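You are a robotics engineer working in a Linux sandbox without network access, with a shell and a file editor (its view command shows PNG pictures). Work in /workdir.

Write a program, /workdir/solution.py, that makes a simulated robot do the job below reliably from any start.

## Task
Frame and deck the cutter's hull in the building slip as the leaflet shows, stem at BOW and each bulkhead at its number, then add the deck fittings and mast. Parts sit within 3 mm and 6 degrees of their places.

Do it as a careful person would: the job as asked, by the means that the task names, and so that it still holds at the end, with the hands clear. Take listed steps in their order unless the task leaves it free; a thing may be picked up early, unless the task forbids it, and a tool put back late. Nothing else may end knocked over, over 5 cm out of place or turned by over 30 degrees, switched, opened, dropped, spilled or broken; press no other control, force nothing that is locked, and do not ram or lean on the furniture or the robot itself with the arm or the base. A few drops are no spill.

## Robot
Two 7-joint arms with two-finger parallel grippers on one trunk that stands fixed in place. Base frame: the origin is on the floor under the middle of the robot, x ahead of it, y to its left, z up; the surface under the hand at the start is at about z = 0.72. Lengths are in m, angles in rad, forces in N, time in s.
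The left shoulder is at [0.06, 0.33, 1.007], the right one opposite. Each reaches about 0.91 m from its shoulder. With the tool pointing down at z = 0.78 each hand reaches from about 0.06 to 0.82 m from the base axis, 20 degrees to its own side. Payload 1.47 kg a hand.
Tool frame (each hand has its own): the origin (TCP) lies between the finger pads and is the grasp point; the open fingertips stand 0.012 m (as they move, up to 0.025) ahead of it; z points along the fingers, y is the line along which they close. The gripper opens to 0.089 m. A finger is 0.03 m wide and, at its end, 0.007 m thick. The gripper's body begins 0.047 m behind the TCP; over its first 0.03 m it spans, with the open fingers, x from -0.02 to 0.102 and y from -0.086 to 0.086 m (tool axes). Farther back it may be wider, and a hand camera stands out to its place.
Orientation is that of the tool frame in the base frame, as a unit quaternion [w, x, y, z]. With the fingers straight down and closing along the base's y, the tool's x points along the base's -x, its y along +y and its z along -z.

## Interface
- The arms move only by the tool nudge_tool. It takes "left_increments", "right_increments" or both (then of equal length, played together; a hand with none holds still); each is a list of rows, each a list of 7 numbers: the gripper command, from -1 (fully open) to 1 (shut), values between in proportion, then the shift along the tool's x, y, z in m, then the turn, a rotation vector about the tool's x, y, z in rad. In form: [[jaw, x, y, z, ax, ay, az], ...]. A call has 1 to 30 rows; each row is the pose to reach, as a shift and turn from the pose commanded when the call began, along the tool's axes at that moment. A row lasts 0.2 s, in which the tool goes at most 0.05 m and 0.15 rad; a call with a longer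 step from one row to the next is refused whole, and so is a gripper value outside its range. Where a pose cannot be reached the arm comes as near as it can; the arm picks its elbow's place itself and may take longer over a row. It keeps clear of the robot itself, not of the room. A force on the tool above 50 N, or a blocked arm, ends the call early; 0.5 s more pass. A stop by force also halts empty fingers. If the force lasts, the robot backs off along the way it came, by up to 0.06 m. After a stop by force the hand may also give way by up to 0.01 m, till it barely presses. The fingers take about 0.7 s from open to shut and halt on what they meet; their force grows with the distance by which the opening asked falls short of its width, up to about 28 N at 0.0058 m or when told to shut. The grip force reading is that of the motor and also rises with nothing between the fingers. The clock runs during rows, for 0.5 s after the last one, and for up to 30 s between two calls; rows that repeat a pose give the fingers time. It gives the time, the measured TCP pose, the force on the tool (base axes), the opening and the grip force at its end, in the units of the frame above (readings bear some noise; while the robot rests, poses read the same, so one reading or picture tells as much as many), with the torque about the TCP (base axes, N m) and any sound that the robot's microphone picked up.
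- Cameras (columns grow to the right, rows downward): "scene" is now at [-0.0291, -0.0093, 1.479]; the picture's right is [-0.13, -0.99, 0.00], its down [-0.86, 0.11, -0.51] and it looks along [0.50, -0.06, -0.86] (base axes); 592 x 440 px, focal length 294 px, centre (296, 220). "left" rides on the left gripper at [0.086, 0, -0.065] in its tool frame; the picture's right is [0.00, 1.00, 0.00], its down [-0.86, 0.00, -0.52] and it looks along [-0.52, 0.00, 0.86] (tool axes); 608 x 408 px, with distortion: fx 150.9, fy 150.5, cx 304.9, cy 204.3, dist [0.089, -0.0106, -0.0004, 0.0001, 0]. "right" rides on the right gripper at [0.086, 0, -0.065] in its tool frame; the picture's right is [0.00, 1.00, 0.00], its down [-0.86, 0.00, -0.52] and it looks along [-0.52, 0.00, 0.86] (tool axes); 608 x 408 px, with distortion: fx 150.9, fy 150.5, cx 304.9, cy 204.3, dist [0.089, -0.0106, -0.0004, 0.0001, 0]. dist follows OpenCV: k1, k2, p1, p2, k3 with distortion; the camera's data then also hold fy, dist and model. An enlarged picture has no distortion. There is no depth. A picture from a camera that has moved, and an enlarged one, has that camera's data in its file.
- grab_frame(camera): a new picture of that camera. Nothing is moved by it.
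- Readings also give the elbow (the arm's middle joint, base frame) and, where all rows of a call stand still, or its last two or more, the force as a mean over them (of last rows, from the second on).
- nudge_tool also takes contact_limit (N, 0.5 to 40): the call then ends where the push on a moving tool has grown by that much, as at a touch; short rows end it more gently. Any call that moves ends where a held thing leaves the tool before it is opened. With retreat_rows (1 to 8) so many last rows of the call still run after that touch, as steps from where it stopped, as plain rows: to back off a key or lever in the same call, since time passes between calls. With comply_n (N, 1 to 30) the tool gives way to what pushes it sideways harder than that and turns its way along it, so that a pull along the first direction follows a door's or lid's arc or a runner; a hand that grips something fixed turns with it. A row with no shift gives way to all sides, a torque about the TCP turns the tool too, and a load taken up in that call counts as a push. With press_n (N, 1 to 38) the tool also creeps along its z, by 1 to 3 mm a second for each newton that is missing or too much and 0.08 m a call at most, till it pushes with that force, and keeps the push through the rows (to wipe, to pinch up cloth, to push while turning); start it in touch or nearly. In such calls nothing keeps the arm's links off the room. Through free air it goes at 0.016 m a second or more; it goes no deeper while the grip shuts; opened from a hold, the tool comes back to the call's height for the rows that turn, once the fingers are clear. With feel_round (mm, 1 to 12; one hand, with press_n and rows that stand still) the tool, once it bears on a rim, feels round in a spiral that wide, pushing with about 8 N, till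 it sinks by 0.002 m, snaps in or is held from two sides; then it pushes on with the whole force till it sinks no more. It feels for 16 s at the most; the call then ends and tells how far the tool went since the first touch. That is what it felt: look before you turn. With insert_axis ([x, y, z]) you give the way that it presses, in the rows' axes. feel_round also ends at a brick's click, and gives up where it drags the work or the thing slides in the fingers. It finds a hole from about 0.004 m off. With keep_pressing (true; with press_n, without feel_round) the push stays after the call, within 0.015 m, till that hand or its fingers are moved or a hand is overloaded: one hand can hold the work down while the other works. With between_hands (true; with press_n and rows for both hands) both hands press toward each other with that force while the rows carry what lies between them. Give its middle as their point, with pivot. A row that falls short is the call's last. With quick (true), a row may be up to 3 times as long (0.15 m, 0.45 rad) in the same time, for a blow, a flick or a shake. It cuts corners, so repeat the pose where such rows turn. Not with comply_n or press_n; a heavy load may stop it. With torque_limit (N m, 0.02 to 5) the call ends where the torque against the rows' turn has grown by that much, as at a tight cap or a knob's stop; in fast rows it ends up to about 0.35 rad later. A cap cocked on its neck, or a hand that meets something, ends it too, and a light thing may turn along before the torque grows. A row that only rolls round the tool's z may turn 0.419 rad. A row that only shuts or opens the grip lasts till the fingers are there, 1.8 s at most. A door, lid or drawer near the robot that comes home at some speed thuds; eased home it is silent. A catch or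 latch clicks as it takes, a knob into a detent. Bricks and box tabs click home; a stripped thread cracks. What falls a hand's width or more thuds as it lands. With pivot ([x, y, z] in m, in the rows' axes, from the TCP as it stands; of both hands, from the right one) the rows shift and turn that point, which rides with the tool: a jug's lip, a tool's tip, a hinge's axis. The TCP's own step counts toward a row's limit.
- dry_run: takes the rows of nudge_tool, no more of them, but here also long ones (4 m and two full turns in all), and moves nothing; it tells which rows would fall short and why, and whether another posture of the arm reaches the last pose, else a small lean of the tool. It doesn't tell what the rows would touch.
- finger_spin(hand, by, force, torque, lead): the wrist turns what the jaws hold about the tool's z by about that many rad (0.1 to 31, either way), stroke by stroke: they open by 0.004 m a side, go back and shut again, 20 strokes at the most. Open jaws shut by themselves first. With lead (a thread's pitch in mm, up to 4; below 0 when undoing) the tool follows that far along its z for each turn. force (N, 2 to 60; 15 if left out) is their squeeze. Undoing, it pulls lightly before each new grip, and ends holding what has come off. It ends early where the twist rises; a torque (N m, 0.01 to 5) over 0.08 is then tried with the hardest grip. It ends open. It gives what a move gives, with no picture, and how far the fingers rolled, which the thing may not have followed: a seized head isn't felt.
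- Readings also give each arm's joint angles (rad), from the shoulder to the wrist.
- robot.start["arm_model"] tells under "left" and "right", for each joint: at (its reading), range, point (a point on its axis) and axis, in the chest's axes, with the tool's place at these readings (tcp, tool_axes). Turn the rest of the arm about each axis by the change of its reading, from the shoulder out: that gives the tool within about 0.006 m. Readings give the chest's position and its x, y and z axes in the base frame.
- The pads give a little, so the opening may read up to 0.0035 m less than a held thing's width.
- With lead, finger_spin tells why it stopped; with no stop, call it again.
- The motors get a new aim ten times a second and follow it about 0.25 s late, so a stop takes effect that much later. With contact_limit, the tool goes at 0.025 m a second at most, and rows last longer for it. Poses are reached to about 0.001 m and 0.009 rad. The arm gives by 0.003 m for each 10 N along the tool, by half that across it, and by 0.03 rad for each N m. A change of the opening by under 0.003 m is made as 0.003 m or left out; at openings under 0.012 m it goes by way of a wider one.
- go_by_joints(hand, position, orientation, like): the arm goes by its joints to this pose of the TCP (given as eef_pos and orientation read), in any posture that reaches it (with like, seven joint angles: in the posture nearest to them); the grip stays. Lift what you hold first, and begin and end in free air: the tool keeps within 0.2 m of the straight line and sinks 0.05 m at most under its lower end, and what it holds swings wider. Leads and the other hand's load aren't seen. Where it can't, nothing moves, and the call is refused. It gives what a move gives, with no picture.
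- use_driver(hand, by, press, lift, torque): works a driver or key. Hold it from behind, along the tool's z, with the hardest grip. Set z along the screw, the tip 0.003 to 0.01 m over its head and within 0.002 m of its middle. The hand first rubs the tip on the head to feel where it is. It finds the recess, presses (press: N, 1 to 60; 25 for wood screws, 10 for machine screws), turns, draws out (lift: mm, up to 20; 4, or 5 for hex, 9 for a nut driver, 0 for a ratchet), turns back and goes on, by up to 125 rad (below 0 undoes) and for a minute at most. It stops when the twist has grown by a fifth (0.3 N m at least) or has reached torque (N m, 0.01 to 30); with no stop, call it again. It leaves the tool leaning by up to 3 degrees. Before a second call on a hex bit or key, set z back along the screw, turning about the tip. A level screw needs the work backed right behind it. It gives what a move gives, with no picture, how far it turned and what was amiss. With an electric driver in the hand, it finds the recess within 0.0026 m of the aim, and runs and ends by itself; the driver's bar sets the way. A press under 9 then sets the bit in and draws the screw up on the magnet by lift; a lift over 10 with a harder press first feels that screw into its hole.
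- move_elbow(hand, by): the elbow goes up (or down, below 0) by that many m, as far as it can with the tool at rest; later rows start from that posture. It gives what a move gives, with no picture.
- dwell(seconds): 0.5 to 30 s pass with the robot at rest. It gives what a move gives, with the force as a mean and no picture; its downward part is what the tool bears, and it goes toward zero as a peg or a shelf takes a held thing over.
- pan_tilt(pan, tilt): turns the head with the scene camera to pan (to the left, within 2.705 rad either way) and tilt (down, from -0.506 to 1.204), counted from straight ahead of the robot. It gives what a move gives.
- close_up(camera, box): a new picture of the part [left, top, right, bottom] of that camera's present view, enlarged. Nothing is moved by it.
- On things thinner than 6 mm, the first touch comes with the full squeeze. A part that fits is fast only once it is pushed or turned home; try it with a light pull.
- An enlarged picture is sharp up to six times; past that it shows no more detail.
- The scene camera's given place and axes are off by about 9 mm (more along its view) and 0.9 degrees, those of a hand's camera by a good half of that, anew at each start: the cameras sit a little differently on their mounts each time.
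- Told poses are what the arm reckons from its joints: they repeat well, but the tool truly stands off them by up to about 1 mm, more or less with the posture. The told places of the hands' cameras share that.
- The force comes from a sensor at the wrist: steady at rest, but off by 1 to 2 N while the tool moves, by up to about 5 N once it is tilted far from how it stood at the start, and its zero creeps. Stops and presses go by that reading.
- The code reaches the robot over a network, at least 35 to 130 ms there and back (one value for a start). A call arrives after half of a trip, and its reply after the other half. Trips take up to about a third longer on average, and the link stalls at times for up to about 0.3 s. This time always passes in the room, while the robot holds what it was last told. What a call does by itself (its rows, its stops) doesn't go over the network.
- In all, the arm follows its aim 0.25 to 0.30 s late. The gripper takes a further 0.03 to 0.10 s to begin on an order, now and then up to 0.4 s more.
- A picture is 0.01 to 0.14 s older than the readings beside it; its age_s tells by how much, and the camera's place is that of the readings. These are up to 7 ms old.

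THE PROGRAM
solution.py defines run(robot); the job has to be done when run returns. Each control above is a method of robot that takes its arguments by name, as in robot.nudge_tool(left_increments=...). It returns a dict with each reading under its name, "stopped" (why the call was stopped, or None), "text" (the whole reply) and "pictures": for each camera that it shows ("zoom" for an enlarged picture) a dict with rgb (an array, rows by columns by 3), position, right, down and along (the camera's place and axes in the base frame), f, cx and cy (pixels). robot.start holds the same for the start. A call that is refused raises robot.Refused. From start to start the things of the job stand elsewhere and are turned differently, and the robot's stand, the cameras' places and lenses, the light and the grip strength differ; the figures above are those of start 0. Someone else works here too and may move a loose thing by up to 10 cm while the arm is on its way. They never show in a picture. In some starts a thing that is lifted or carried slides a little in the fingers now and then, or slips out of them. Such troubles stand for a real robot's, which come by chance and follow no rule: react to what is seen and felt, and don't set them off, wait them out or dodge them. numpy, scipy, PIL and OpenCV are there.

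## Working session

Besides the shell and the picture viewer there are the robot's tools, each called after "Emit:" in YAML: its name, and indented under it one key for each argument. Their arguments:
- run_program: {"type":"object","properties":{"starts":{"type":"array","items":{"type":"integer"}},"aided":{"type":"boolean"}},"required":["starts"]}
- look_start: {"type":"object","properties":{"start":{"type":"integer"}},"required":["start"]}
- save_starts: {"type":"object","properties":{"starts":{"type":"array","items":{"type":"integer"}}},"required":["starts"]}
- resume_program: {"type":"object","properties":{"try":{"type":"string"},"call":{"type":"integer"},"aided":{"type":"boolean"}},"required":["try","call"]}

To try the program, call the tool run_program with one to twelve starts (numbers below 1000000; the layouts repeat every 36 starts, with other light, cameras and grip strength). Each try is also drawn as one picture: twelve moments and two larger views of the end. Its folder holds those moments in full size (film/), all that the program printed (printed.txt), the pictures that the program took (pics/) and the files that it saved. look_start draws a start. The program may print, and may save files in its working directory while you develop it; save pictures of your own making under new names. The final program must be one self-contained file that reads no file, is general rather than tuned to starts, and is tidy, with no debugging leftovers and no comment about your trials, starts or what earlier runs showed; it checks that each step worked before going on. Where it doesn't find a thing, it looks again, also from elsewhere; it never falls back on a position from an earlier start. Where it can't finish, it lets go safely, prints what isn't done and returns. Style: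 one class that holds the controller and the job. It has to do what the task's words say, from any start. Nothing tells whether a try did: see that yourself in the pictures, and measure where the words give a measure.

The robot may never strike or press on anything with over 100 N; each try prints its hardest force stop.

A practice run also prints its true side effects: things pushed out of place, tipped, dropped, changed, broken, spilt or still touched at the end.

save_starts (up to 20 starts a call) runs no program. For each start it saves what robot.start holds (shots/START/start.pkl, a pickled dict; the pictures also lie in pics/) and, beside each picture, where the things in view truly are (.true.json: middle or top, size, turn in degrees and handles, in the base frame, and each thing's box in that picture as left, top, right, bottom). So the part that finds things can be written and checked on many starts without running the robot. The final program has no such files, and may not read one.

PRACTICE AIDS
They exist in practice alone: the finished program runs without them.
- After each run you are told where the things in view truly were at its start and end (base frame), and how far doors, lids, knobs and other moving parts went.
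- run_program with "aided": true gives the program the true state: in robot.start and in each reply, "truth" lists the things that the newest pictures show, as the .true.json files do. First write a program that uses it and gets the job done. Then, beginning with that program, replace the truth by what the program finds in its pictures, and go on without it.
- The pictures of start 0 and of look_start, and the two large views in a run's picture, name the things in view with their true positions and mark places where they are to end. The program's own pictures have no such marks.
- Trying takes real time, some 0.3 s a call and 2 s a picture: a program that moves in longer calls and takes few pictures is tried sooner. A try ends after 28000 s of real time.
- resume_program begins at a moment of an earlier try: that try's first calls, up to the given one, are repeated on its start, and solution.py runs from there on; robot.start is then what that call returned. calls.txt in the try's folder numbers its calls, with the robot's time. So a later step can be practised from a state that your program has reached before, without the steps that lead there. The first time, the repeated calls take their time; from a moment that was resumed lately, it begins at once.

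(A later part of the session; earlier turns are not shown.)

```bash
cd /workdir && cat src/d_arm.py src/e_job.py
```

```text
# ---------------------------------------------------------------- the controller

class Setback(Exception):
    """A step did not work."""


class Shipwright:
    """Drives the robot and builds the hull."""

    def __init__(self, robot):
        self.robot = robot
        self.state = robot.start
        self.aim = {hand: self.tool(hand) for hand in SHOULDERS}
        self.opening = {hand: OPEN for hand in SHOULDERS}
        self.correction = {hand: np.eye(4) for hand in SHOULDERS}
        self.lens = {hand: robot.grab_frame(camera=hand)["pictures"][hand] for hand in SHOULDERS}
        self.mat = {}
        self.parked = set()
        self.busy = None
        self.load = None
        self.racks = {}
        self.slip = new_part("slip", slip_model(), (0, 0, 0), None, [], rest=16, entry=0, caught=0, twins=1)
        self.parts = kit(self.slip)

    # ------------------------------------------------------------ moving

    def tool(self, hand):
        w, x, y, z = self.state[hand + "_orientation"]
        return pose(self.state[hand + "_eef_pos"], Rotation.from_quat([x, y, z, w]).as_matrix())

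    def width(self, hand):
        return self.state[hand + "_gripper_width"]

    def force(self, hand):
        return np.array(self.state[hand + "_contact_force"])

    def follow(self, hand, path, **options):
        """Take a tool through poses, a row each. Tells whether it got to the last one."""
        jaw = float(np.clip(1 - 2 * self.opening[hand] / OPEN, -1, 1))
        for first in range(0, len(path), 28):
            part = path[first:first + 28]
            rows = [[jaw, *map(float, to_vector(inv(self.aim[hand]) @ T))] for T in part]
            self.state = self.robot.nudge_tool(**{hand + "_increments": rows}, **options)
            distance, angle = gap(self.tool(hand), part[-1])
            there = not self.state["stopped"] and distance < 0.008 and angle < 0.06
            self.aim[hand] = part[-1] if there else self.tool(hand)
            self.watch_load()
            if not there:
                return False
        return True

    def watch_load(self):
        """Keep track of the part in the hand."""
        if self.load:
            load = self.load
            load.part.pose = self.tool(load.hand) @ load.held
            if self.width(load.hand) < load.width - 0.0025:
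                self.load = None
                raise Setback(f"the {load.part.name} slipped from the fingers")

    def line(self, hand, start, goal, step=0.04, twist=0.13):
        """Poses along a straight line; the wrist turns the way round that its range allows."""
        tilts = [to_vector(turn(z=-azimuth_of(T)) @ pose(rotation=T[:3, :3]) @ turn(x=np.pi))[3:]
                 for T in (start, goal)]
        turns = [wrist_turn(hand, T) for T in (start, goal)]
        direct = abs(turns[1] - turns[0]) > np.pi and gap(start, goal)[1] < 0.3
        turns[1] = turns[0] + wrap(turns[1] - turns[0]) if direct else turns[1]
        for count in range(1, 400):
            path = [start]
            for s in np.arange(1, count + 1) / count:
                position = start[:3, 3] + s * (goal - start)[:3, 3]
                azimuth = heading(hand, position) + turns[0] + s * (turns[1] - turns[0])
                tilt = tilts[0] + s * (tilts[1] - tilts[0])
                path.append(pose(position) @ turn(z=azimuth) @ turn(*tilt) @ turn(x=np.pi))
            if np.all(np.array([gap(a, b) for a, b in zip(path, path[1:])]) <= (step, twist)):
                return path[1:]

    def move(self, hand, *goals, step=0.04, **options):
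        path = [self.aim[hand]]
        for goal in goals:
            path += self.line(hand, path[-1], goal, step)
        return self.follow(hand, path[1:], **options)

    def settle(self, hand):
        """Let a tool in free air come to rest, and trim it onto its aim."""
        goal = self.aim[hand]
        for _ in range(3):
            self.follow(hand, [goal] * 2)
            miss = to_vector(inv(goal) @ self.tool(hand))
            if np.linalg.norm(miss[:3]) < 0.0008 and np.linalg.norm(miss[3:]) < 0.006:
                self.aim[hand] = goal @ from_vector(miss / 3)
                break
            self.aim[hand] = goal @ from_vector(miss * 0.8)

    def grip(self, hand, opening):
        self.opening[hand] = opening
        self.follow(hand, [self.aim[hand]] * 2)

    def reset_posture(self, hand, goal):
        """Go by the joints to a pose, into the posture with the elbow up."""
        mirror = 1 if hand == "right" else -1
        like = [mirror * heading(hand, goal[:3, 3]), 0.0, 0.0, 2.2, 0.0, 1.0, -mirror * wrist_turn(hand, goal)]
        x, y, z, w = Rotation.from_matrix(goal[:3, :3]).as_quat()
        self.state = self.robot.go_by_joints(hand=hand, position=goal[:3, 3].tolist(),
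                                             orientation=[w, x, y, z], like=list(map(float, like)))
        self.aim[hand] = goal

    def cloud(self, *without):
        """Points on all the things whose places are known."""
        return np.vstack([apply(T, shape.skin[::3]) for shape, T in self.bodies(*without)] + [np.zeros((1, 3))])

    def bodies(self, *without):
        return [(part.shape, part.pose) for part in [self.slip, *self.parts]
                if part.pose is not None and not any(part is other for other in without)]

    def park(self, hand):
        if hand not in self.parked:
            self.travel(hand, parking(hand), alone=False)
            self.parked.add(hand)

    def can_reach(self, hand, goal):
        """Whether the robot itself reckons that a hand gets down to a pose."""
        path = [*self.line(hand, self.aim[hand], within_reach(hand, raised(goal, 0.1)), 0.1, 0.4),
                raised(goal, 0.04), goal]
        rows = [[0.0, *map(float, to_vector(inv(self.aim[hand]) @ T))] for T in path]
        return "every row is in reach" in self.robot.dry_run(**{hand + "_increments": rows})["text"]

    def travel(self, hand, goal, alone=True):
        """Take a hand to a pose over whatever stands between; to be alone, it has the other one make way."""
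        if alone:
            self.park(OTHER[hand])
            self.busy = hand
        self.parked.discard(hand)
        cloud = self.cloud(*([self.load.part] if self.load and self.load.hand == hand else []))
        for attempt in range(3):
            ends = (self.aim[hand], goal)
            for height in np.arange(max(T[2, 3] for T in ends), CEILING + 0.1, 0.015):
                over = [within_reach(hand, raised(T, height - T[2, 3])) if height > T[2, 3] + 0.03
                        else raised(T, height - T[2, 3]) for T in ends]
                if all(self.passes(hand, T, cloud) for T in self.line(hand, *over, step=0.025)):
                    break
            if self.move(hand, *over, goal):
                return self.settle(hand)
            if attempt < 2:
                self.untangle(hand, goal if attempt == 0 else parking(hand))
        raise Setback(f"the {hand} hand cannot get where it should")

    def untangle(self, hand, goal):
        """Raise an arm that has got stuck, and bring it anew to high over a pose."""
        here, there = (within_reach(hand, raised(T, CEILING - T[2, 3])) for T in (self.aim[hand], goal))
        self.move(hand, raised(self.aim[hand], 0.05), here)
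        try:
            self.reset_posture(hand, there)
        except self.robot.Refused:
            pass

    def passes(self, hand, T, cloud):
        """Whether a hand at a pose is well clear of a cloud, with its load, which may have sagged."""
        if room(T, self.opening[hand], cloud) < 0.01:
            return False
        if not self.load or self.load.hand != hand:
            return True
        corners = apply(T @ self.load.held, self.load.part.shape.corners)
        low, high = corners.min(0) - (0.02, 0.02, 0.01 + sag(self.load)), corners.max(0) + (0.02, 0.02, 1)
        return not np.all((cloud > low) & (cloud < high), 1).any()

    def creep(self, hand, goal, limit, step=0.002):
        """Go slowly to a pose until a touch. Gives the distance that is left."""
        self.move(hand, goal, step=step, contact_limit=limit)
        return gap(self.tool(hand), goal)[0]

    # ------------------------------------------------------------ looking

    def picture(self, hand, points, margin=0.006):
        """An enlarged picture of a hand's camera that takes in some points."""
        lens = self.lens[hand]
        local = apply(inv(self.tool(hand) @ MOUNT @ self.correction[hand]), points)
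        local = local[local[:, 2] > 0.02]
        flat = local[:, :2] / local[:, 2:]
        flat = np.clip(np.r_[flat - margin / local[:, 2:], flat + margin / local[:, 2:]], (-1.7, -1.2), (1.7, 1.2))
        low, high = flat.min(0), flat.max(0)
        middle, half = (low + high) / 2, np.maximum((high - low) / 2, (0.3, 0.2))
        half = max(half / (1, 0.67)) * np.array([1, 0.67])
        middle = np.clip(middle, np.minimum(half - (1.7, 1.2), 0), np.maximum((1.7, 1.2) - half, 0))
        rim = middle + half * np.array([(-1, 0), (1, 0), (0, -1), (0, 1)])
        square = np.sum(rim ** 2, 1, keepdims=True)
        pixels = rim * (1 + lens["dist"][0] * square + lens["dist"][1] * square ** 2) * lens["f"]
        pixels = np.clip(pixels + (lens["cx"], lens["cy"]), 0, lens["rgb"].shape[1::-1])
        window = [int(round(value)) for value in (*pixels.min(0), *pixels.max(0))]
        zoom = self.robot.close_up(camera=hand, box=window)["pictures"]["zoom"]
        view = make_view(zoom, self.correction[hand])
        view.tool = view.told @ inv(MOUNT)
        view.fingers = [(fingers_model(self.width(each)), self.tool(each)) for each in SHOULDERS]
        return view

    def look_down(self, hand, x, y, size=0.2):
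        """A picture of the table below a hand's camera, with its colour maps."""
        spot = pointing_down((x, y, MAT + 0.3), 0)
        self.travel(hand, within_reach(hand, spot))
        view = self.picture(hand, apply(spot, [(a * size, b * size, 0.3) for a in (-0.6, 0.95) for b in (-1, 1)]))
        self.mat.setdefault(hand, mat_tint(view.rgb))
        view.maps = colour_maps(view, self.mat[hand])
        return view

    def look_round(self, hand, spot, azimuths, points):
        """Pictures of some points from above a spot, with the camera toward each of the azimuths."""
        views, cloud = [], self.cloud()
        for azimuth in azimuths:
            T = within_reach(hand, pointing_down(spot, azimuth))
            while room(T, self.opening[hand], cloud) < 0.015:
                T = within_reach(hand, raised(T, 0.015))
            self.travel(hand, T)
            views.append(self.picture(hand, points))
        return views

    def look_askew(self, hand, T, points):
        """A picture from about a tool pose, but with the wrist turned."""
        azimuth = azimuth_of(T) - 1.1 * np.copysign(1, wrist_turn(hand, T))
        return self.look_round(hand, T[:3, 3], [azimuth], points)[0]

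    def nearest_hand(self, spot):
        return min(SHOULDERS, key=lambda hand: np.linalg.norm(spot - SHOULDERS[hand]) - 0.08 * (hand == self.busy))

    def refit(self, part, views, doubt, guess=None, **more):
        return fit(views, part.shape, part.pose if guess is None else guess, doubt, self.bodies(part), **more)

    # ------------------------------------------------------------ getting ready

    def prepare(self):
        for hand in SHOULDERS:
            self.move(hand, raised(self.aim[hand], CEILING - self.aim[hand][2, 3]))
            self.reset_posture(hand, parking(hand))
            self.parked.add(hand)
        self.find_slip()
        for hand in ("right", "left"):
            self.calibrate(hand)
        self.survey()

    def find_slip(self):
        for x, y in ((0.53, -0.14), (0.42, -0.05), (0.6, -0.25), (0.42, -0.3), (0.6, 0.0)):
            view = self.look_down("right", x, y, size=0.33)
            T = scan([view], self.slip.shape, np.eye(4), MAT + self.slip.rest)[0][1]
            view = self.picture("right", apply(T, self.slip.shape.corners), 0.04)
            found = best([self.refit(self.slip, [view], (8, 5, 8, 1.2, 0.9, 0.9), T @ way)
                          for way in (np.eye(4), shift(0.016) @ turn(z=np.pi))])
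            if found.share > 0.68:
                self.slip.pose = pose(found.pose[:3, 3]) @ turn(z=yaw_of(found.pose))
                return
        raise Setback("the slip was not found")

    def calibrate(self, hand):
        """Find how a hand's camera sits on its mount, from pictures of the slip from all round."""
        slip, views = self.slip, []
        for height, azimuth, lean in ((0.19, -1.7, 0.45), (0.11, -1.7, 0), (0.19, -0.8, -0.15), (0.19, 0, 0.45),
                                      (0.19, 0.8, -0.15), (0.11, 1.7, 0), (0.19, 1.7, 0.45)):
            spot = apply(slip.pose, (0, 0, height))
            self.travel(hand, within_reach(hand, pointing_down(spot, heading(hand, spot) + azimuth) @ turn(y=lean)))
            views.append(self.picture(hand, apply(slip.pose, slip.shape.corners), 0.02))
        self.move(hand, raised(self.aim[hand], 0.09))
        for doubt in ((8, 8, 8, 1.2, 1.2, 1.2), (3, 3, 3, 0.5, 0.5, 0.5), (1, 1, 1, 0.4, 0.3, 0.3)):
            fits = [self.refit(slip, [view], doubt) for view in views]
            self.correction[hand], slip.pose, miss = solve_mount(views, fits)
            for view in views:
                view.camera = view.told @ self.correction[hand]

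    def overview(self):
        """Pictures of the whole work area."""
        x, y = self.slip.pose[:2, 3]
        return [self.look_down(hand, x + ahead, y + (outer if outside else inner))
                for hand, inner, outer in (("left", 0.1, 0.33), ("right", -0.12, -0.36))
                for ahead, outside in ((-0.02, False), (-0.02, True), (-0.2, True), (-0.2, False))]

    def survey(self):
        """Find the parts, the plainest first, each among what the ones before have left."""
        views = self.overview()
        order = ["keel", "deck", "stringer", "mast", "frame", "fitting"]
        parts = sorted(self.parts, key=lambda part: (order.index(part.kind), -len(part.shape.skin)))
        for part in 2 * parts:
            if not part.sure and part.kind != "fitting":
                self.recognise(part, views)
        for part in parts:
            if part.sure or self.seek(part, views):
                points = apply(part.pose, part.shape.skin[::5])
                self.racks[part.name] = points[(points[:, 2] < MAT + 0.025) & part.racked]

    def mask(self, views, *without):
        """Take the parts whose places are known out of the colour maps of some views."""
        for view in views:
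            for shape, T in self.bodies(*without):
                if not any(T is done for done in view.masked):
                    blank(view, shape, T)
                    view.masked.append(T)

    def mat_area(self):
        """The least and greatest x and y of the slip and of the stands that have been found."""
        points = np.vstack([apply(self.slip.pose, self.slip.shape.corners), *self.racks.values()])
        return points[:, :2].min(0), points[:, :2].max(0)

    def sightings(self, part, views, ways):
        """The likeliest few places at which some views show a part that rests in one of some ways."""
        self.mask(views, part)
        found = []
        for attitude, height in ways:
            for likely, T in scan(views, part.shape, attitude, MAT + height):
                outside = np.linalg.norm(T[:2, 3] - np.clip(T[:2, 3], *self.mat_area())) * (not part.racked)
                found.append((likely - 0.1 * tilt_of(T) - 3 * max(0, outside - 0.06), T))
        places = []
        for _, T in sorted(found, key=lambda hit: -hit[0]):
            if all(gap(T, other)[0] > 0.025 for other in places):
                places.append(T)
        return places[:4]

    def settle_on(self, part, T):
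        """Note where a part is. Of the poses that look alike, the one nearest to the kit's own counts."""
        part.pose, part.sure = nearest_twin(part, T, self.slip.pose @ turn(z=0.7)), True

    def recognise(self, part, views):
        """Find a part on its stand in wide views; for a frame, any of those that are still missing."""
        guesses = self.sightings(part, views, attitudes(part)[:1])
        if part.kind != "frame":
            found = best([self.refit(part, views, (5, 3, 2, 1, 1, 1), T @ way)
                          for T in guesses for way in look_alikes(part)])
            if found.share > 0.72:
                self.settle_on(part, found.pose)
            return
        for T in guesses:
            near = [view for view in views if in_picture(view, project(view, T[:3, 3])[0], -40)]
            fits = [(frame, self.refit(frame, near, (2, 7, 0.7, 0.7, 0.7, 1.5), T)) for frame in self.kin(part)]
            for frame, found in sorted(fits, key=lambda pair: -pair[1].share):
                if found.share > 0.62 and beam_match(near, frame.shape, found.pose) > 0.28:
                    self.settle_on(frame, found.pose)
                    break

    def kin(self, part):
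        """The parts not yet found that could be taken for one."""
        return [other for other in self.parts if other.pose is None and other.kind == part.kind == "frame"
                or other is part and not part.sure]

    def seek(self, part, views):
        """Look closely at the places where some wide views may show a part. Tells whether it was found."""
        ways = attitudes(part)
        for guess in self.sightings(part, views, ways[:2] + ways[-3:-1]):
            if not part.sure:
                self.examine(part, guess)
        return part.sure

    def examine(self, part, guess):
        """Look closely at where a part may be, and note it, or its kin, if it is there."""
        corners = apply(guess, part.shape.corners)
        size = np.ptp(corners, axis=0).max()
        spot = np.r_[(corners.min(0) + corners.max(0))[:2] / 2, corners[:, 2].max() + max(0.085, 0.5 * size)]
        hand = self.nearest_hand(spot)
        points = np.vstack([corners + (x, y, 0) for x in (-0.02, 0.02) for y in (-0.02, 0.02)])
        views = self.look_round(hand, spot, heading(hand, spot) + np.array([-1.2, 0, 1.2]), points)
        owner, found = self.make_out(part, hand, views, guess)
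        if found.share > 0.62 and colouring(views, owner.shape, found.pose, self.bodies(owner)) > 0.35:
            self.settle_on(owner, found.pose)

    def make_out(self, part, hand, views, guess):
        """The best fit of a part, or of its kin, that may lie anywhere and anyhow in some close views."""
        for view in views:
            view.maps = colour_maps(view, self.mat[hand])
        self.mask(views, part)
        hits = [scan(views, part.shape, attitude, MAT + height, 2000, 1)[0] for attitude, height in attitudes(part)]
        fits = []
        for T in [guess, hits[0][1], *(T for _, T in sorted(hits[1:], key=lambda hit: -hit[0]))]:
            fits += [self.refit(part, views, loosely(part.shape, 4), T @ way) for way in look_alikes(part)]
            if len(fits) > 3 and best(fits).share > 0.72:
                break
        T = best(fits).pose
        fits = [(other, self.refit(other, views, loosely(other.shape, 2), T @ way))
                for other in self.kin(part) for way in look_alikes(other)]
        return max(fits, key=lambda pair: pair[1].share)

    def find(self, part):
        """Make sure of where a part is, looking ever more widely."""
        last, part.pose = part.pose, None
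        if last is not None:
            self.examine(part, last)
        if not part.sure and last is not None:
            self.seek(part, [self.look_down(self.nearest_hand(last[:3, 3]), *last[:2, 3])])
        if not part.sure and not self.seek(part, self.overview()):
            raise Setback(f"the {part.name} was not found")
```

```bash
cd /workdir && cat src/f_plan.py src/g_hand.py dev/log.py dev/show.py
```

```text
    # ------------------------------------------------------------ planning

    def berth(self, part, place, final=False):
        """Where a part is to be let go: a place in the hull, reckoned from the part that it goes onto."""
        return SimpleNamespace(base=part.base, origin=part.base.pose, place=inv(part.base.place) @ place,
                               entry=part.entry, caught=part.caught, final=final, cost=0.0)

    def homes(self, part):
        twins = part.twins if part.kind in ("fitting", "mast") else part.twins[:1]
        return [self.berth(part, part.place @ twin, True) for twin in twins]

    def stopovers(self, part):
        """Places from which a part can be taken anew and brought home."""
        home = self.homes(part)[0]
        home = (home.origin @ home.place)[:3, 3]
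        if part.kind == "frame":
            berths = [self.berth(part, other.place) for other in self.parts if other.kind == "frame" and not other.done]
        elif part.kind == "fitting":
            berths = []
            for spot in self.free_spots(0.05):
                for yaw in np.arange(0, 360, 30) * DEG:
                    for tilt in (0, 18, -18):
                        T = turn(z=yaw) @ turn(y=tilt * DEG)
                        T[:3, 3] = (*spot, MAT - apply(T, part.shape.corners)[:, 2].min())
                        berths.append(SimpleNamespace(base=None, origin=T, place=np.eye(4), entry=0.015, caught=0.008,
                                                      final=False, cost=abs(tilt) / 10))
        else:
            return []
        return [berth for berth in berths
                if any(all(ease(hand, pointing_down(raised(pose(spot), 0.05)[:3, 3], heading(hand, spot))) > least
                           for spot, least in ((home, -0.04), ((berth.origin @ berth.place)[:3, 3], 0.01)))
                       for hand in SHOULDERS)]

    def free_spots(self, radius):
        """A few clear spots on the mat, well apart."""
        taken = np.vstack([self.cloud()[::10], *self.racks.values()])[:, :2]
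        low, high = self.mat_area()
        grid = np.mgrid[low[0] + 0.015:high[0] - 0.015:0.01, low[1] + 0.015:high[1] - 0.015:0.01].reshape(2, -1).T
        clear = KDTree(taken).query(grid)[0]
        spots = []
        for k in np.argsort(-clear):
            if clear[k] > radius * 0.7 and all(np.linalg.norm(grid[k] - spot) > 0.1 for spot in spots):
                spots.append(grid[k])
        return spots[:6]

    def strain(self, hand, T, rise):
        """What it costs an arm to hold its tool at a pose and up to a height over it."""
        lean = np.pi - tilt_of(T)
        slack = min(ease(hand, T), ease(hand, raised(T, rise)))
        if slack < 0:
            return np.inf
        return lean + 2 * lean ** 2 + 50 * max(0, 0.04 - slack) + 0.1 * abs(wrist_turn(hand, T))

    def crowding(self, T, opening, cloud, racks):
        """What it costs that things stand near a hand at a pose."""
        cloud = cloud[np.linalg.norm(cloud - T[:3, 3], axis=1) < 0.25]
        free = min(room(T, opening, cloud), room(backed_off(T, 0.03), opening, cloud))
        if free < 0.0003:
            return np.inf
        return 500 * max(0, 0.004 - free) + 300 * max(0, 0.003 - room(T, opening, racks))

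    def options(self, part, berths):
        """Hands, holds and berths with which a part can be moved, the easiest first."""
        cloud = self.cloud(part)
        racks = np.vstack([np.zeros((1, 3))] + [points for name, points in self.racks.items() if name != part.name])
        goals = np.array([berth.origin @ berth.place for berth in berths])
        queue = []
        for hold in part.holds:
            pick = part.pose @ hold.pose
            if pick[2, 2] > -0.4 or lowest_of_hand(pick, hold.opening) < MAT + 0.001:
                continue
            puts = [(berth, T) for berth, T in zip(berths, goals @ hold.pose)
                    if T[2, 2] < -0.4 and lowest_of_hand(T, hold.opening) > MAT + 0.001]
            crowding = self.crowding(pick, hold.opening, cloud, racks) if puts else np.inf
            for hand in SHOULDERS:
                cost = hold.cost + crowding + self.strain(hand, pick, part.lift) + 0.2 * (hand != self.busy)
                cost += sum(2.0 if other is hold else 0.7 * (other.family == hold.family) for other in part.setbacks)
                for berth, T in puts if cost < np.inf else []:
                    total = cost + berth.cost + self.strain(hand, T, berth.entry + 0.01)
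                    queue.append((total, len(queue), hand, hold, berth, T))
        heapq.heapify(queue)
        while queue and queue[0][0] < np.inf:
            cost, number, hand, hold, berth, T = heapq.heappop(queue)
            if T is None:
                yield hand, hold, berth
            else:
                cost += self.crowding(T, hold.opening, cloud, racks)
                heapq.heappush(queue, (cost, number, hand, hold, berth, None))

    def plan(self, part):
        """How to bring a part home or, failing that, a step nearer to it."""
        for berths in (self.homes, self.stopovers):
            berths = berths(part)
            for hand, hold, berth in islice(self.options(part, berths) if berths else [], 15):
                self.park(OTHER[hand])
                if all(self.can_reach(hand, T @ hold.pose) for T in (part.pose, berth.origin @ berth.place)):
                    return hand, hold, berth
        raise Setback(f"there is no way to take the {part.name}")

    # ------------------------------------------------------------ handling

    def around(self, shape, T, tool, reach=0.11):
        """Corners of a part, drawn in to within a reach of a tool pose."""
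        return np.clip(apply(T, shape.corners), tool[:3, 3] - reach, tool[:3, 3] + reach)

    def look_twice(self, hand, over, points):
        """Two pictures with open fingers: askew, and then from a tool pose."""
        self.opening[hand] = OPEN
        views = [self.look_askew(hand, over, points)]
        self.travel(hand, over)
        return views + [self.picture(hand, points)]

    def take(self, part, hand, hold):
        pick = part.pose @ hold.pose
        views = self.look_twice(hand, backed_off(pick, 0.05), self.around(part.shape, part.pose, pick))
        found = self.refit(part, views, loosely(part.shape, 2))
        part.sure = False
        if found.worst < 0.55 or part.kind == "frame" and beam_match(views, part.shape, found.pose) < 0.25:
            raise Setback(f"the {part.name} is not where it was")
        part.pose = found.pose
        pick = part.pose @ hold.pose
        self.opening[hand] = hold.opening
        self.move(hand, backed_off(pick, 0.035))
        self.settle(hand)
        if self.creep(hand, pick, 6, 0.004) > 0.003:
            raise Setback(f"the fingers met something on their way to the {part.name}")
        self.grip(hand, 0)
        if not max(0.003, hold.width - 0.004) < self.width(hand) < hold.width + 0.003:
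            self.grip(hand, hold.opening)
            raise Setback(f"the fingers did not close on the {part.name}")
        slide = to_vector(inv(self.tool(hand)) @ pick) * (1, 0, 1, 0, 1, 0)
        self.load = SimpleNamespace(part=part, hand=hand, hold=hold, width=self.width(hand),
                                    held=from_vector(slide) @ inv(hold.pose))
        self.creep(hand, raised(self.aim[hand], part.lift), 12, 0.005)

    def sight_base(self, berth, views, distance=1.0):
        """Where the part that a berth is on stands in some views."""
        doubt = loosely(berth.base.shape, distance)
        return self.refit(berth.base, views, doubt, berth.origin)

    def post_lookout(self, hand, T):
        """Bring the other hand to where its camera sees the face of the plate that a hand holds at a pose."""
        other, posts, cloud = OTHER[hand], [], self.cloud()
        target = T[:3, 3] - 0.03 * UP
        for azimuth in np.arange(0, 360, 15) * DEG:
            away = np.array([np.cos(azimuth), np.sin(azimuth), 0])
            facing = abs(away @ T[:3, 1])
            for distance, swing in product((0.36, 0.42, 0.5), (0, -0.5, 0.5)):
                post = pointing_down((0, 0, 0), azimuth + swing) @ turn(y=-25 * DEG)
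                post[:3, 3] = target + distance * (0.82 * away + 0.57 * UP) - post[:3, :3] @ MOUNT[:3, 3]
                side = (post[1, 3] - T[1, 3]) * np.sign(SHOULDERS[other][1])
                if facing > 0.3 and side > 0.1 and ease(other, post) > 0.03 and room(post, OPEN, cloud) > 0.02:
                    posts.append((facing - 2 * distance - 0.2 * abs(swing) + min(side, 0.2), len(posts), post))
        for _, _, post in sorted(posts, reverse=True)[:8]:
            if self.can_reach(other, post):
                self.opening[other] = OPEN
                return self.travel(other, post, alone=False)
        raise Setback(f"the {other} hand finds no place to watch from")

    def line_up(self, hand, berth):
        """Hover over a berth, and see where it is and how the part sits in the fingers.
        Gives the tool pose at which the part is home."""
        load, part, origin = self.load, self.load.part, berth.origin
        for _ in range(4):
            goal = origin @ berth.place
            T = goal @ inv(load.held)
            points = np.vstack([self.around(part.shape, P, T) for P in (part.pose, goal)])
            views = [self.picture(hand, points, 0.012)]
            if berth.base:
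                origin = self.sight_base(berth, views).pose
            if OTHER[hand] not in self.parked:
                points = np.vstack([apply(P, part.shape.corners) for P in (part.pose, goal)])
                views.append(self.picture(OTHER[hand], np.r_[points, points - 0.04 * UP], 0.015))
                seen = self.refit(berth.base, views[1:], (1.5, 1.5, 1.5, 0.2, 0.2, 0.2), origin, pivot=berth.place)
                views[1].camera = origin @ inv(seen.pose) @ views[1].camera
            guess = views[0].tool @ load.held
            found = best([self.refit(part, views, (slide, 0.3, slide, 0.7, 1.5 * slide, 1), guess, pivot=inv(load.held))
                          for slide in (1, 5)])
            load.held, part.pose = inv(views[0].tool) @ found.pose, found.pose
            T = origin @ berth.place @ inv(load.held)
            hover = raised(T, berth.entry + 0.005)
            distance, angle = gap(hover, self.aim[hand])
            self.move(hand, raised(hover, max(0, self.aim[hand][2, 3] - hover[2, 3])), hover)
            self.settle(hand)
            if distance < 0.004 and angle < 2 * DEG:
                break
        return T

    def put(self, hand, berth):
        part = self.load.part
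        T = berth.origin @ berth.place @ inv(self.load.held)
        self.travel(hand, raised(T, berth.entry + 0.005 + sag(self.load)))
        if part.kind in ("keel", "frame", "stringer"):
            self.post_lookout(hand, raised(T, berth.entry))
        for x, y in ((0, 0), (0, 0), (0, 1), (0, -1), (1, 0), (-1, 0)):
            T = self.line_up(hand, berth)
            T = pose(self.slip.pose[:3, :3] @ (x * MM, y * MM, 0)) @ T
            self.move(hand, raised(T, berth.entry))
            self.settle(hand)
            left = self.creep(hand, raised(T, 0.0007), 4)
            if left < berth.caught:
                return self.release()
            self.move(hand, raised(self.aim[hand], berth.entry + 0.005 - left), step=0.005)
        raise Setback(f"the {part.name} does not go in")

    def release(self):
        load, self.load = self.load, None
        self.grip(load.hand, load.hold.opening)
        self.move(load.hand, backed_off(self.aim[load.hand], 0.05), step=0.008)

    def check(self, part, hand, berth):
        """See whether a part that was let go sits in its berth."""
        goal = berth.origin @ berth.place
        views = self.look_twice(hand, self.aim[hand], self.around(part.shape, goal, self.aim[hand], 0.2))
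        seen = self.sight_base(berth, views).pose @ berth.place
        found = self.refit(part, views, loosely(part.shape, 1.5), seen)
        distance, angle = gap(seen, found.pose)
        part.pose, part.sure = goal @ inv(seen) @ found.pose, found.worst > 0.5
        return part.sure and distance < 0.002 and angle < 3.5 * DEG

    def install(self, part):
        for _ in range(5):
            hold = None
            try:
                if not part.sure:
                    self.find(part)
                hand, hold, berth = self.plan(part)
                self.take(part, hand, hold)
                self.put(hand, berth)
                part.done = bool(berth.base) and self.check(part, hand, berth) and berth.final
                if part.done:
                    return
            except Setback as setback:
                print(f"{setback}.")
                part.setbacks += [hold] if hold else []
                if self.load:
                    raise
                if self.busy:
                    self.move(self.busy, backed_off(self.aim[self.busy], 0.05), step=0.008)
        raise Setback(f"the {part.name} could not be fitted")

    def build(self):
        self.prepare()
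        for part in self.parts:
            self.install(part)
        for hand in SHOULDERS:
            self.park(hand)


def run(robot):
    Shipwright(robot).build()


# ---- development wrapper: logs and pictures
import pickle, time, traceback, sys
np.set_printoptions(suppress=True, linewidth=200, precision=4, legacy='1.25')
def vs(T):
    v = to_vector(T); return '[%.2f %.2f %.2f | %.2f %.2f %.2f]' % (*(v[:3] * 1000), *np.degrees(v[3:]))
LOG = open('log.txt', 'w')
class Spy:
    """counts calls"""
    def __init__(s, robot): s._r = robot; s.n = 0; s.start = robot.start; s.Refused = robot.Refused; s.truth = None
    def __getattr__(s, name):
        f = getattr(s._r, name)
        def g(**k):
            s.n += 1; r = f(**k)
            if r.get('truth'): s.truth = r['truth']
            return r
        return g
class Logged(Shipwright):
    npic = 0
    def say(s, *a): print('%4d %6.1f' % (s.robot.n, s.state['time']), *a, file=LOG, flush=True)
    def follow(s, hand, path, **o):
        try:
            ok = Shipwright.follow(s, hand, path, **o)
        finally:
            st = s.state
            if st['stopped']: s.say('   STOP', hand, st['stopped'][:75], 'F', s.force(hand), 'w', s.width(hand))
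            if 'sound' in st['text'] or 'thud' in st['text']: s.say('   TEXT', [l for l in st['text'].split('\n') if 'sound' in l or 'thud' in l])
        if not ok and not s.state['stopped']: s.say('   SHORT', hand, vs(inv(path[-1]) @ s.tool(hand)), vs(path[-1]), s.state[hand + '_joint angles'], [l for l in s.state['text'].split('\n') if 'row' in l or 'reach' in l])
        return ok
    def picture(s, hand, points, margin=0.006):
        v = Shipwright.picture(s, hand, points, margin); s.npic += 1; v.n = s.npic; v.hand = hand; v.width = s.width(hand); v.items = []
        d = {k: x for k, x in vars(v).items() if k not in ('image', 'fingers', 'maps', 'items', 'masked')}
        d['rgb'] = cv2.imencode('.jpg', v.rgb, [1, 97, cv2.IMWRITE_JPEG_SAMPLING_FACTOR, cv2.IMWRITE_JPEG_SAMPLING_FACTOR_444])[1]
        d['poses'] = {p.name: p.pose for p in [s.slip, *s.parts]}; d['mat'] = s.mat.get(hand); d['hands'] = [(s.width(h), s.tool(h)) for h in SHOULDERS]
        pickle.dump(d, open('v%03d.pkl' % v.n, 'wb'))
        return v
    quiet = False
    def refit(s, part, views, doubt, guess=None, **more):
        g = part.pose if guess is None else guess
        f = Shipwright.refit(s, part, views, doubt, guess, **more)
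        if not s.quiet:
            s.say('   fit', part.name, 'v%s' % [v.n for v in views], 'd', vs(inv(g) @ f.pose), 'sh %.2f/%.2f n %d' % (f.share, f.worst, f.count), 'sd', ' '.join('%.2f' % x for x in np.sqrt(np.diag(f.covariance)) / ([MM] * 3 + [DEG] * 3)))
            pickle.dump((part.name, [v.n for v in views], g, f.pose, doubt, more), FITS); FITS.flush()
        return f
    def hush(s, f, *a):
        q, s.quiet = s.quiet, True
        try: return f(s, *a)
        finally: s.quiet = q
    def calibrate(s, hand): s.hush(Shipwright.calibrate, hand); s.say('calibrated', hand, vs(s.correction[hand]), vs(s.slip.pose))
    def recognise(s, part, views): s.hush(Shipwright.recognise, part, views)
    def settle_on(s, part, T): Shipwright.settle_on(s, part, T); s.say('found', part.name, vs(part.pose))
    def make_out(s, part, hand, views, guess):
        o, f = s.hush(Shipwright.make_out, part, hand, views, guess); s.say('make_out', part.name, '->', o.name, 'v%s' % [v.n for v in views], vs(f.pose), 'tilt %.0f sh %.2f/%.2f col %.2f' % (np.degrees(tilt_of(f.pose)), f.share, f.worst, colouring(views, o.shape, f.pose, s.bodies(o))))
        pickle.dump((o.name, [v.n for v in views], guess, f.pose, None, {}), FITS); FITS.flush(); return o, f
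    def can_reach(s, hand, goal):
        r = Shipwright.can_reach(s, hand, goal)
        if not r: s.say('   cannot reach', hand, vs(goal), 'ease %.3f' % ease(hand, goal))
        return r
    def plan(s, part):
        t = time.process_time(); r = Shipwright.plan(s, part); hand, hold, berth = r
        s.say('PLAN', part.name, hand, 'hold', vs(hold.pose), 'final', berth.final, 'leans %.0f %.0f' % tuple(180 - np.degrees(tilt_of(T @ hold.pose)) for T in (part.pose, berth.origin @ berth.place)), 'cpu %.1f' % (time.process_time() - t)); return r
    def creep(s, hand, goal, limit, step=0.002):
        r = Shipwright.creep(s, hand, goal, limit, step); s.say('   creep left %.2f' % (r * 1000), 'F', s.force(hand), 'w %.1f' % (s.width(hand) * 1000)); return r
    def check(s, part, hand, berth):
        r = Shipwright.check(s, part, hand, berth); s.say('CHECK', part.name, r, vs(inv(berth.origin @ berth.place) @ part.pose)); return r
    def install(s, part):
        s.say('=====', part.name); s.dump(); Shipwright.install(s, part)
    def dump(s):
        keys = ('pose', 'sure', 'done')
        pickle.dump(dict(parts={p.name: {k: getattr(p, k) for k in keys} for p in [s.slip, *s.parts]}, **{k: getattr(s, k) for k in ('aim', 'opening', 'correction', 'mat', 'busy', 'racks', 'parked')}), open('state%04d.pkl' % s.robot.n, 'wb'))
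    def restore(s, file):
        d = pickle.load(open(file, 'rb'))
        for p in [s.slip, *s.parts]: vars(p).update(d['parts'][p.name])
        del d['parts']; vars(s).update(d)
NOTES = []
FITS = open('fits.pkl', 'wb')
_print = print
def run(robot):
    global print
    w = Logged(Spy(robot))
    def print(*a, **k):
        if 'file' in k: return _print(*a, **k)
        w.say('!!', *a); NOTES.append(' '.join(map(str, a)))
    try: main(w)
    except Setback as e: print('GAVE UP', e)
    except Exception: print(traceback.format_exc()[-500:])
    _print(' '.join(NOTES)[-600:]); _print('done', sum(p.done for p in w.parts), 'calls', w.robot.n, 'time', w.state['time'], 'cpu', round(time.process_time()))
def main(w): w.build()
# show.py rundir cols n1 n2 ... : views with the fits made on them
exec(open('/workdir/dev/lib2.py').read())
def view_of(d,n):
    x=load(f'{d}/v{int(n):03d}.pkl'); x['rgb']=cv2.imdecode(x['rgb'],1); v=SimpleNamespace(**x)
    v.image=cv2.GaussianBlur(np.log(v.rgb.astype(np.float32) + 25), (0, 0), 0.7); v.fingers=[(fingers_model(a),b) for a,b in x.get('hands',[(v.width,v.tool)])]; v.masked=[]; v.n=int(n); return v
def fits_of(d):
    f=open(d+'/fits.pkl','rb'); L=[]
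    while True:
        try: L.append(pickle.load(f))
        except EOFError: return L
SL=new_part("slip", slip_model(), (0, 0, 0), None, [], rest=16, entry=0, caught=0, twins=1); P={p.name:p for p in [SL,*kit(SL)]}
if __name__=='__main__':
    d=glob.glob('/workdir/runs/'+sys.argv[1])[0]; F=fits_of(d); L=[]
    for n in sys.argv[3:]:
        raw=n.startswith('r'); n=int(n.lstrip('r')); v=view_of(d,n)
        last={f[0]:f[3] for f in F if n in f[1]} if not raw else {}
        im=draw(v,[(P[k].shape,T) for k,T in last.items()],[(P[k].shape,T) for k,T in v.poses.items() if T is not None and k not in last])
        cv2.putText(im,str(n),(4,16),0,.55,(0,255,255),1); L.append(im)
    sheet(L,'m',int(sys.argv[2]))
```

```bash
cd /workdir && cat dev/lib.py dev/lib2.py dev/replay.py; ls runs; ls pics | head -50; ls start0/pics
```

```text
import sys,glob,pickle,time
for f in ['src/a_geom.py','src/c_vision.py','src/c_with_scan.py']: exec(open('/workdir/'+f).read())
np.set_printoptions(suppress=True,linewidth=200,precision=4,legacy='1.25')
def load(f): return pickle.load(open(f,'rb'))
def draw(view,items,others=(),scale=1):
    im=np.ascontiguousarray(view.rgb[...,::-1]).copy()
    if scale!=1: im=cv2.resize(im,None,fx=scale,fy=scale,interpolation=cv2.INTER_CUBIC)
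    for shape,T in items:
        k=visible_edges(view,shape,T,[o for o in list(others)+list(items) if o[0] is not shape or o[1] is not T],3000)
        for u,v in (project(view,apply(T,shape.points[k]))[0]+.5)*scale-.5: cv2.circle(im,(int(u*16),int(v*16)),12,(0,255,0),-1,cv2.LINE_AA,4)
    return im
def sheet(L,name,cols=2):
    h=max(l.shape[0] for l in L); w=max(l.shape[1] for l in L)
    L=[cv2.copyMakeBorder(l,0,h-l.shape[0],0,w-l.shape[1],cv2.BORDER_CONSTANT) for l in L]
    while len(L)%cols: L.append(np.zeros_like(L[0]))
    cv2.imwrite(f'/workdir/pics/{name}.png',np.vstack([np.hstack(L[i:i+cols]) for i in range(0,len(L),cols)]))
def dimfit(build,D,free,groups,iters=8,verbose=True,radius=(10,8,6,5,4,4,4,4),pspread=(.002,.002,.002,.01,.01,.01),dsig=3.,others=(),vsig=None):
    """groups: list of [views, T]; fits dims + one pose per group (+ per view shift)"""
    D=dict(D); D0=dict(D); T0=[g[1].copy() for g in groups]; nf=len(free)
    views=[(gi,v) for gi,g in enumerate(groups) for v in g[0]]; c0=[v.camera.copy() for _,v in views]
    n=nf+6*len(groups)+(6*len(views) if vsig is not None else 0)
    for it in range(iters):
        sh=build(D); dP=[]
        for k in free:
            s2=build({**D,k:D[k]+.02}); r=s2.rows[sh.edge]; dP.append(((r[:,:3]+(r[:,3:6]-r[:,:3])*sh.fraction[:,None])*MM-sh.points)/.02)
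        dP=np.array(dP).reshape(nf,len(sh.points),3); J=[];PL=[];W=[]
        for vi,(gi,v) in enumerate(views):
            T=groups[gi][1]; k=visible_edges(v,sh,T,others,1500)
            if len(k)<5: continue
            R=radius[min(it,len(radius)-1)]
            dep=np.median(project(v,apply(T,sh.points[k]))[1])
            st,sl,rad=edge_profiles(v,sh,T,k,R*dep/v.f); pl,w=edge_peaks(st,rad)
            j=np.zeros((len(k),n)); j[:,:nf]=np.einsum('fnd,nd->nf',dP[:,k],sl[:,:3]); j[:,nf+6*gi:nf+6*gi+6]=sl
            if vsig is not None:
                A=inv(v.camera)@T; s3=sl[:,:3]@A[:3,:3].T; pc=apply(A,sh.points[k]); o=nf+6*len(groups)+6*vi
                j[:,o:o+6]=-np.c_[s3,np.cross(pc,s3)]
            J.append(j);PL.append(pl);W.append(w)
        J,PL,W=map(np.concatenate,(J,PL,W))
        sig=np.r_[np.full(nf,dsig),np.tile(pspread,len(groups)),np.tile(vsig,len(views)) if vsig is not None else []]
        cur=np.r_[[D[k]-D0[k] for k in free],np.concatenate([to_vector(inv(a)@g[1]) for a,g in zip(T0,groups)]),np.concatenate([to_vector(inv(c)@v.camera) for c,(_,v) in zip(c0,views)]) if vsig is not None else []]
        x=np.zeros(n)
        for wd in np.linspace(R/2.2,max(R/5,.7),4):
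            miss=PL-(J@x)[:,None]; cl=W*np.exp(-.5*(miss/wd)**2); cl/=cl.sum(1,keepdims=True)+.25
            tr=.1/(.6*wd)**2; H=tr*(J.T*cl.sum(1))@J+np.diag(1/sig**2)
            x=x+np.linalg.solve(H,tr*J.T@(cl*miss).sum(1)-(cur+x)/sig**2)
        for i,k in enumerate(free): D[k]+=x[i]
        for gi,g in enumerate(groups): g[1]=g[1]@from_vector(x[nf+6*gi:nf+6*gi+6])
        if vsig is not None:
            for vi,(_,v) in enumerate(views): o=nf+6*len(groups)+6*vi; v.camera=v.camera@from_vector(x[o:o+6])
    sd=np.sqrt(np.diag(np.linalg.inv(H)))
    if verbose:
        print(' '.join(f'{k}={D[k]:.2f}({sd[i]:.2f})' for i,k in enumerate(free)))
        print('share',np.mean(np.max(W*(abs(miss)<1),1)).round(2),'rms',np.sqrt((cl*miss**2).sum()/cl.sum()).round(2))
    return D
exec(open('/workdir/dev/lib.py').read()); exec(open('/workdir/src/b_kit.py').read())
def vs(T):
    v = to_vector(T); return '[%.2f %.2f %.2f | %.2f %.2f %.2f]' % (*(v[:3] * 1000), *np.degrees(v[3:]))
def LV(f,X=None):
    d=load(f); v=SimpleNamespace(**d); v.image=cv2.GaussianBlur(np.log(v.rgb.astype(np.float32) + 25), (0, 0), 0.7)
    v.fingers=[(fingers_model(d.get('width',OPEN)),v.tool)] if 'tool' in d else []
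    if X is not None: v.camera=v.told@X
    return v
exec(open('/workdir/dev/show.py').read().split("if __name__")[0])
exec(''.join(open(f).read() for f in sorted(glob.glob('/workdir/src/[d-z]_*.py'))))
import re
class Replay(Shipwright):
    def __init__(s,name):
        s.d=glob.glob('/workdir/runs/'+name)[0]; s.slip=new_part("slip", slip_model(), (0, 0, 0), None, [], rest=16, entry=0, caught=0, twins=1); s.parts=kit(s.slip); s.busy=s.load=None; s.racks={}
        s.P={p.name:p for p in s.parts}
        if name.startswith('013'):
            s.mat,s.correction,s.slip.pose=load(s.d+'/cal.pkl'); s.V=[LV(s.d+f'/over{i}.pkl') for i in range(8)]
        else:
            st=load(sorted(glob.glob(s.d+'/state*.pkl'))[0]); s.mat=st['mat']; s.slip.pose=st['parts']['slip']['pose']
            n=int(re.search(r'make_out \w+ v\[(\d+)',open(s.d+'/log.txt').read())[1]); s.V=[view_of(s.d,k) for k in range(n-8,n)]
        o=np.round((s.slip.pose[:2,3]-(.45,-.0918))/.05)*.05; Y=turn(z=-np.pi/2)
        s.true={'keel':shift(.548,-.0918,.729)@Y,'transom':shift(.515,.143,.783)@Y,'aft deck':shift(.307,-.303,.746)@Y,'fore deck':shift(.462,-.462,.746),'port stringer':shift(.358,-.032,.747)@Y,'starboard stringer':shift(.32,-.032,.747)@Y,'mast':shift(.535,-.352,.7305)}
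        s.true.update({f'bulkhead {n}':shift(.286+.034*i,.245,.783) for i,n in enumerate((3,8,6,1,9,4,7,2,5))}); s.true={k:shift(*o)@T for k,T in s.true.items()}
    def overview(s):
        for v in s.V: v.maps=colour_maps(v,s.mat[v.hand]); v.masked=[]
        return s.V
002_start1
004_start0
005_start0
006_start0
007_start0
008_start0
009_start0
010_start0
011_start0
012_start0
012_start15
012_start23
012_start29
012_start3
012_start5
012_start8
012_start9
013_start0
013_start15
013_start29
013_start3
014_start0
014_start15
014_start29
014_start8
a.png
b.png
leaf.png
m.png
m0.png
m1.png
m15.png
m2.png
m23.png
m3.png
m9.png
000_left.json
000_left.png
000_right.json
000_right.png
000_scene.json
000_scene.png
```

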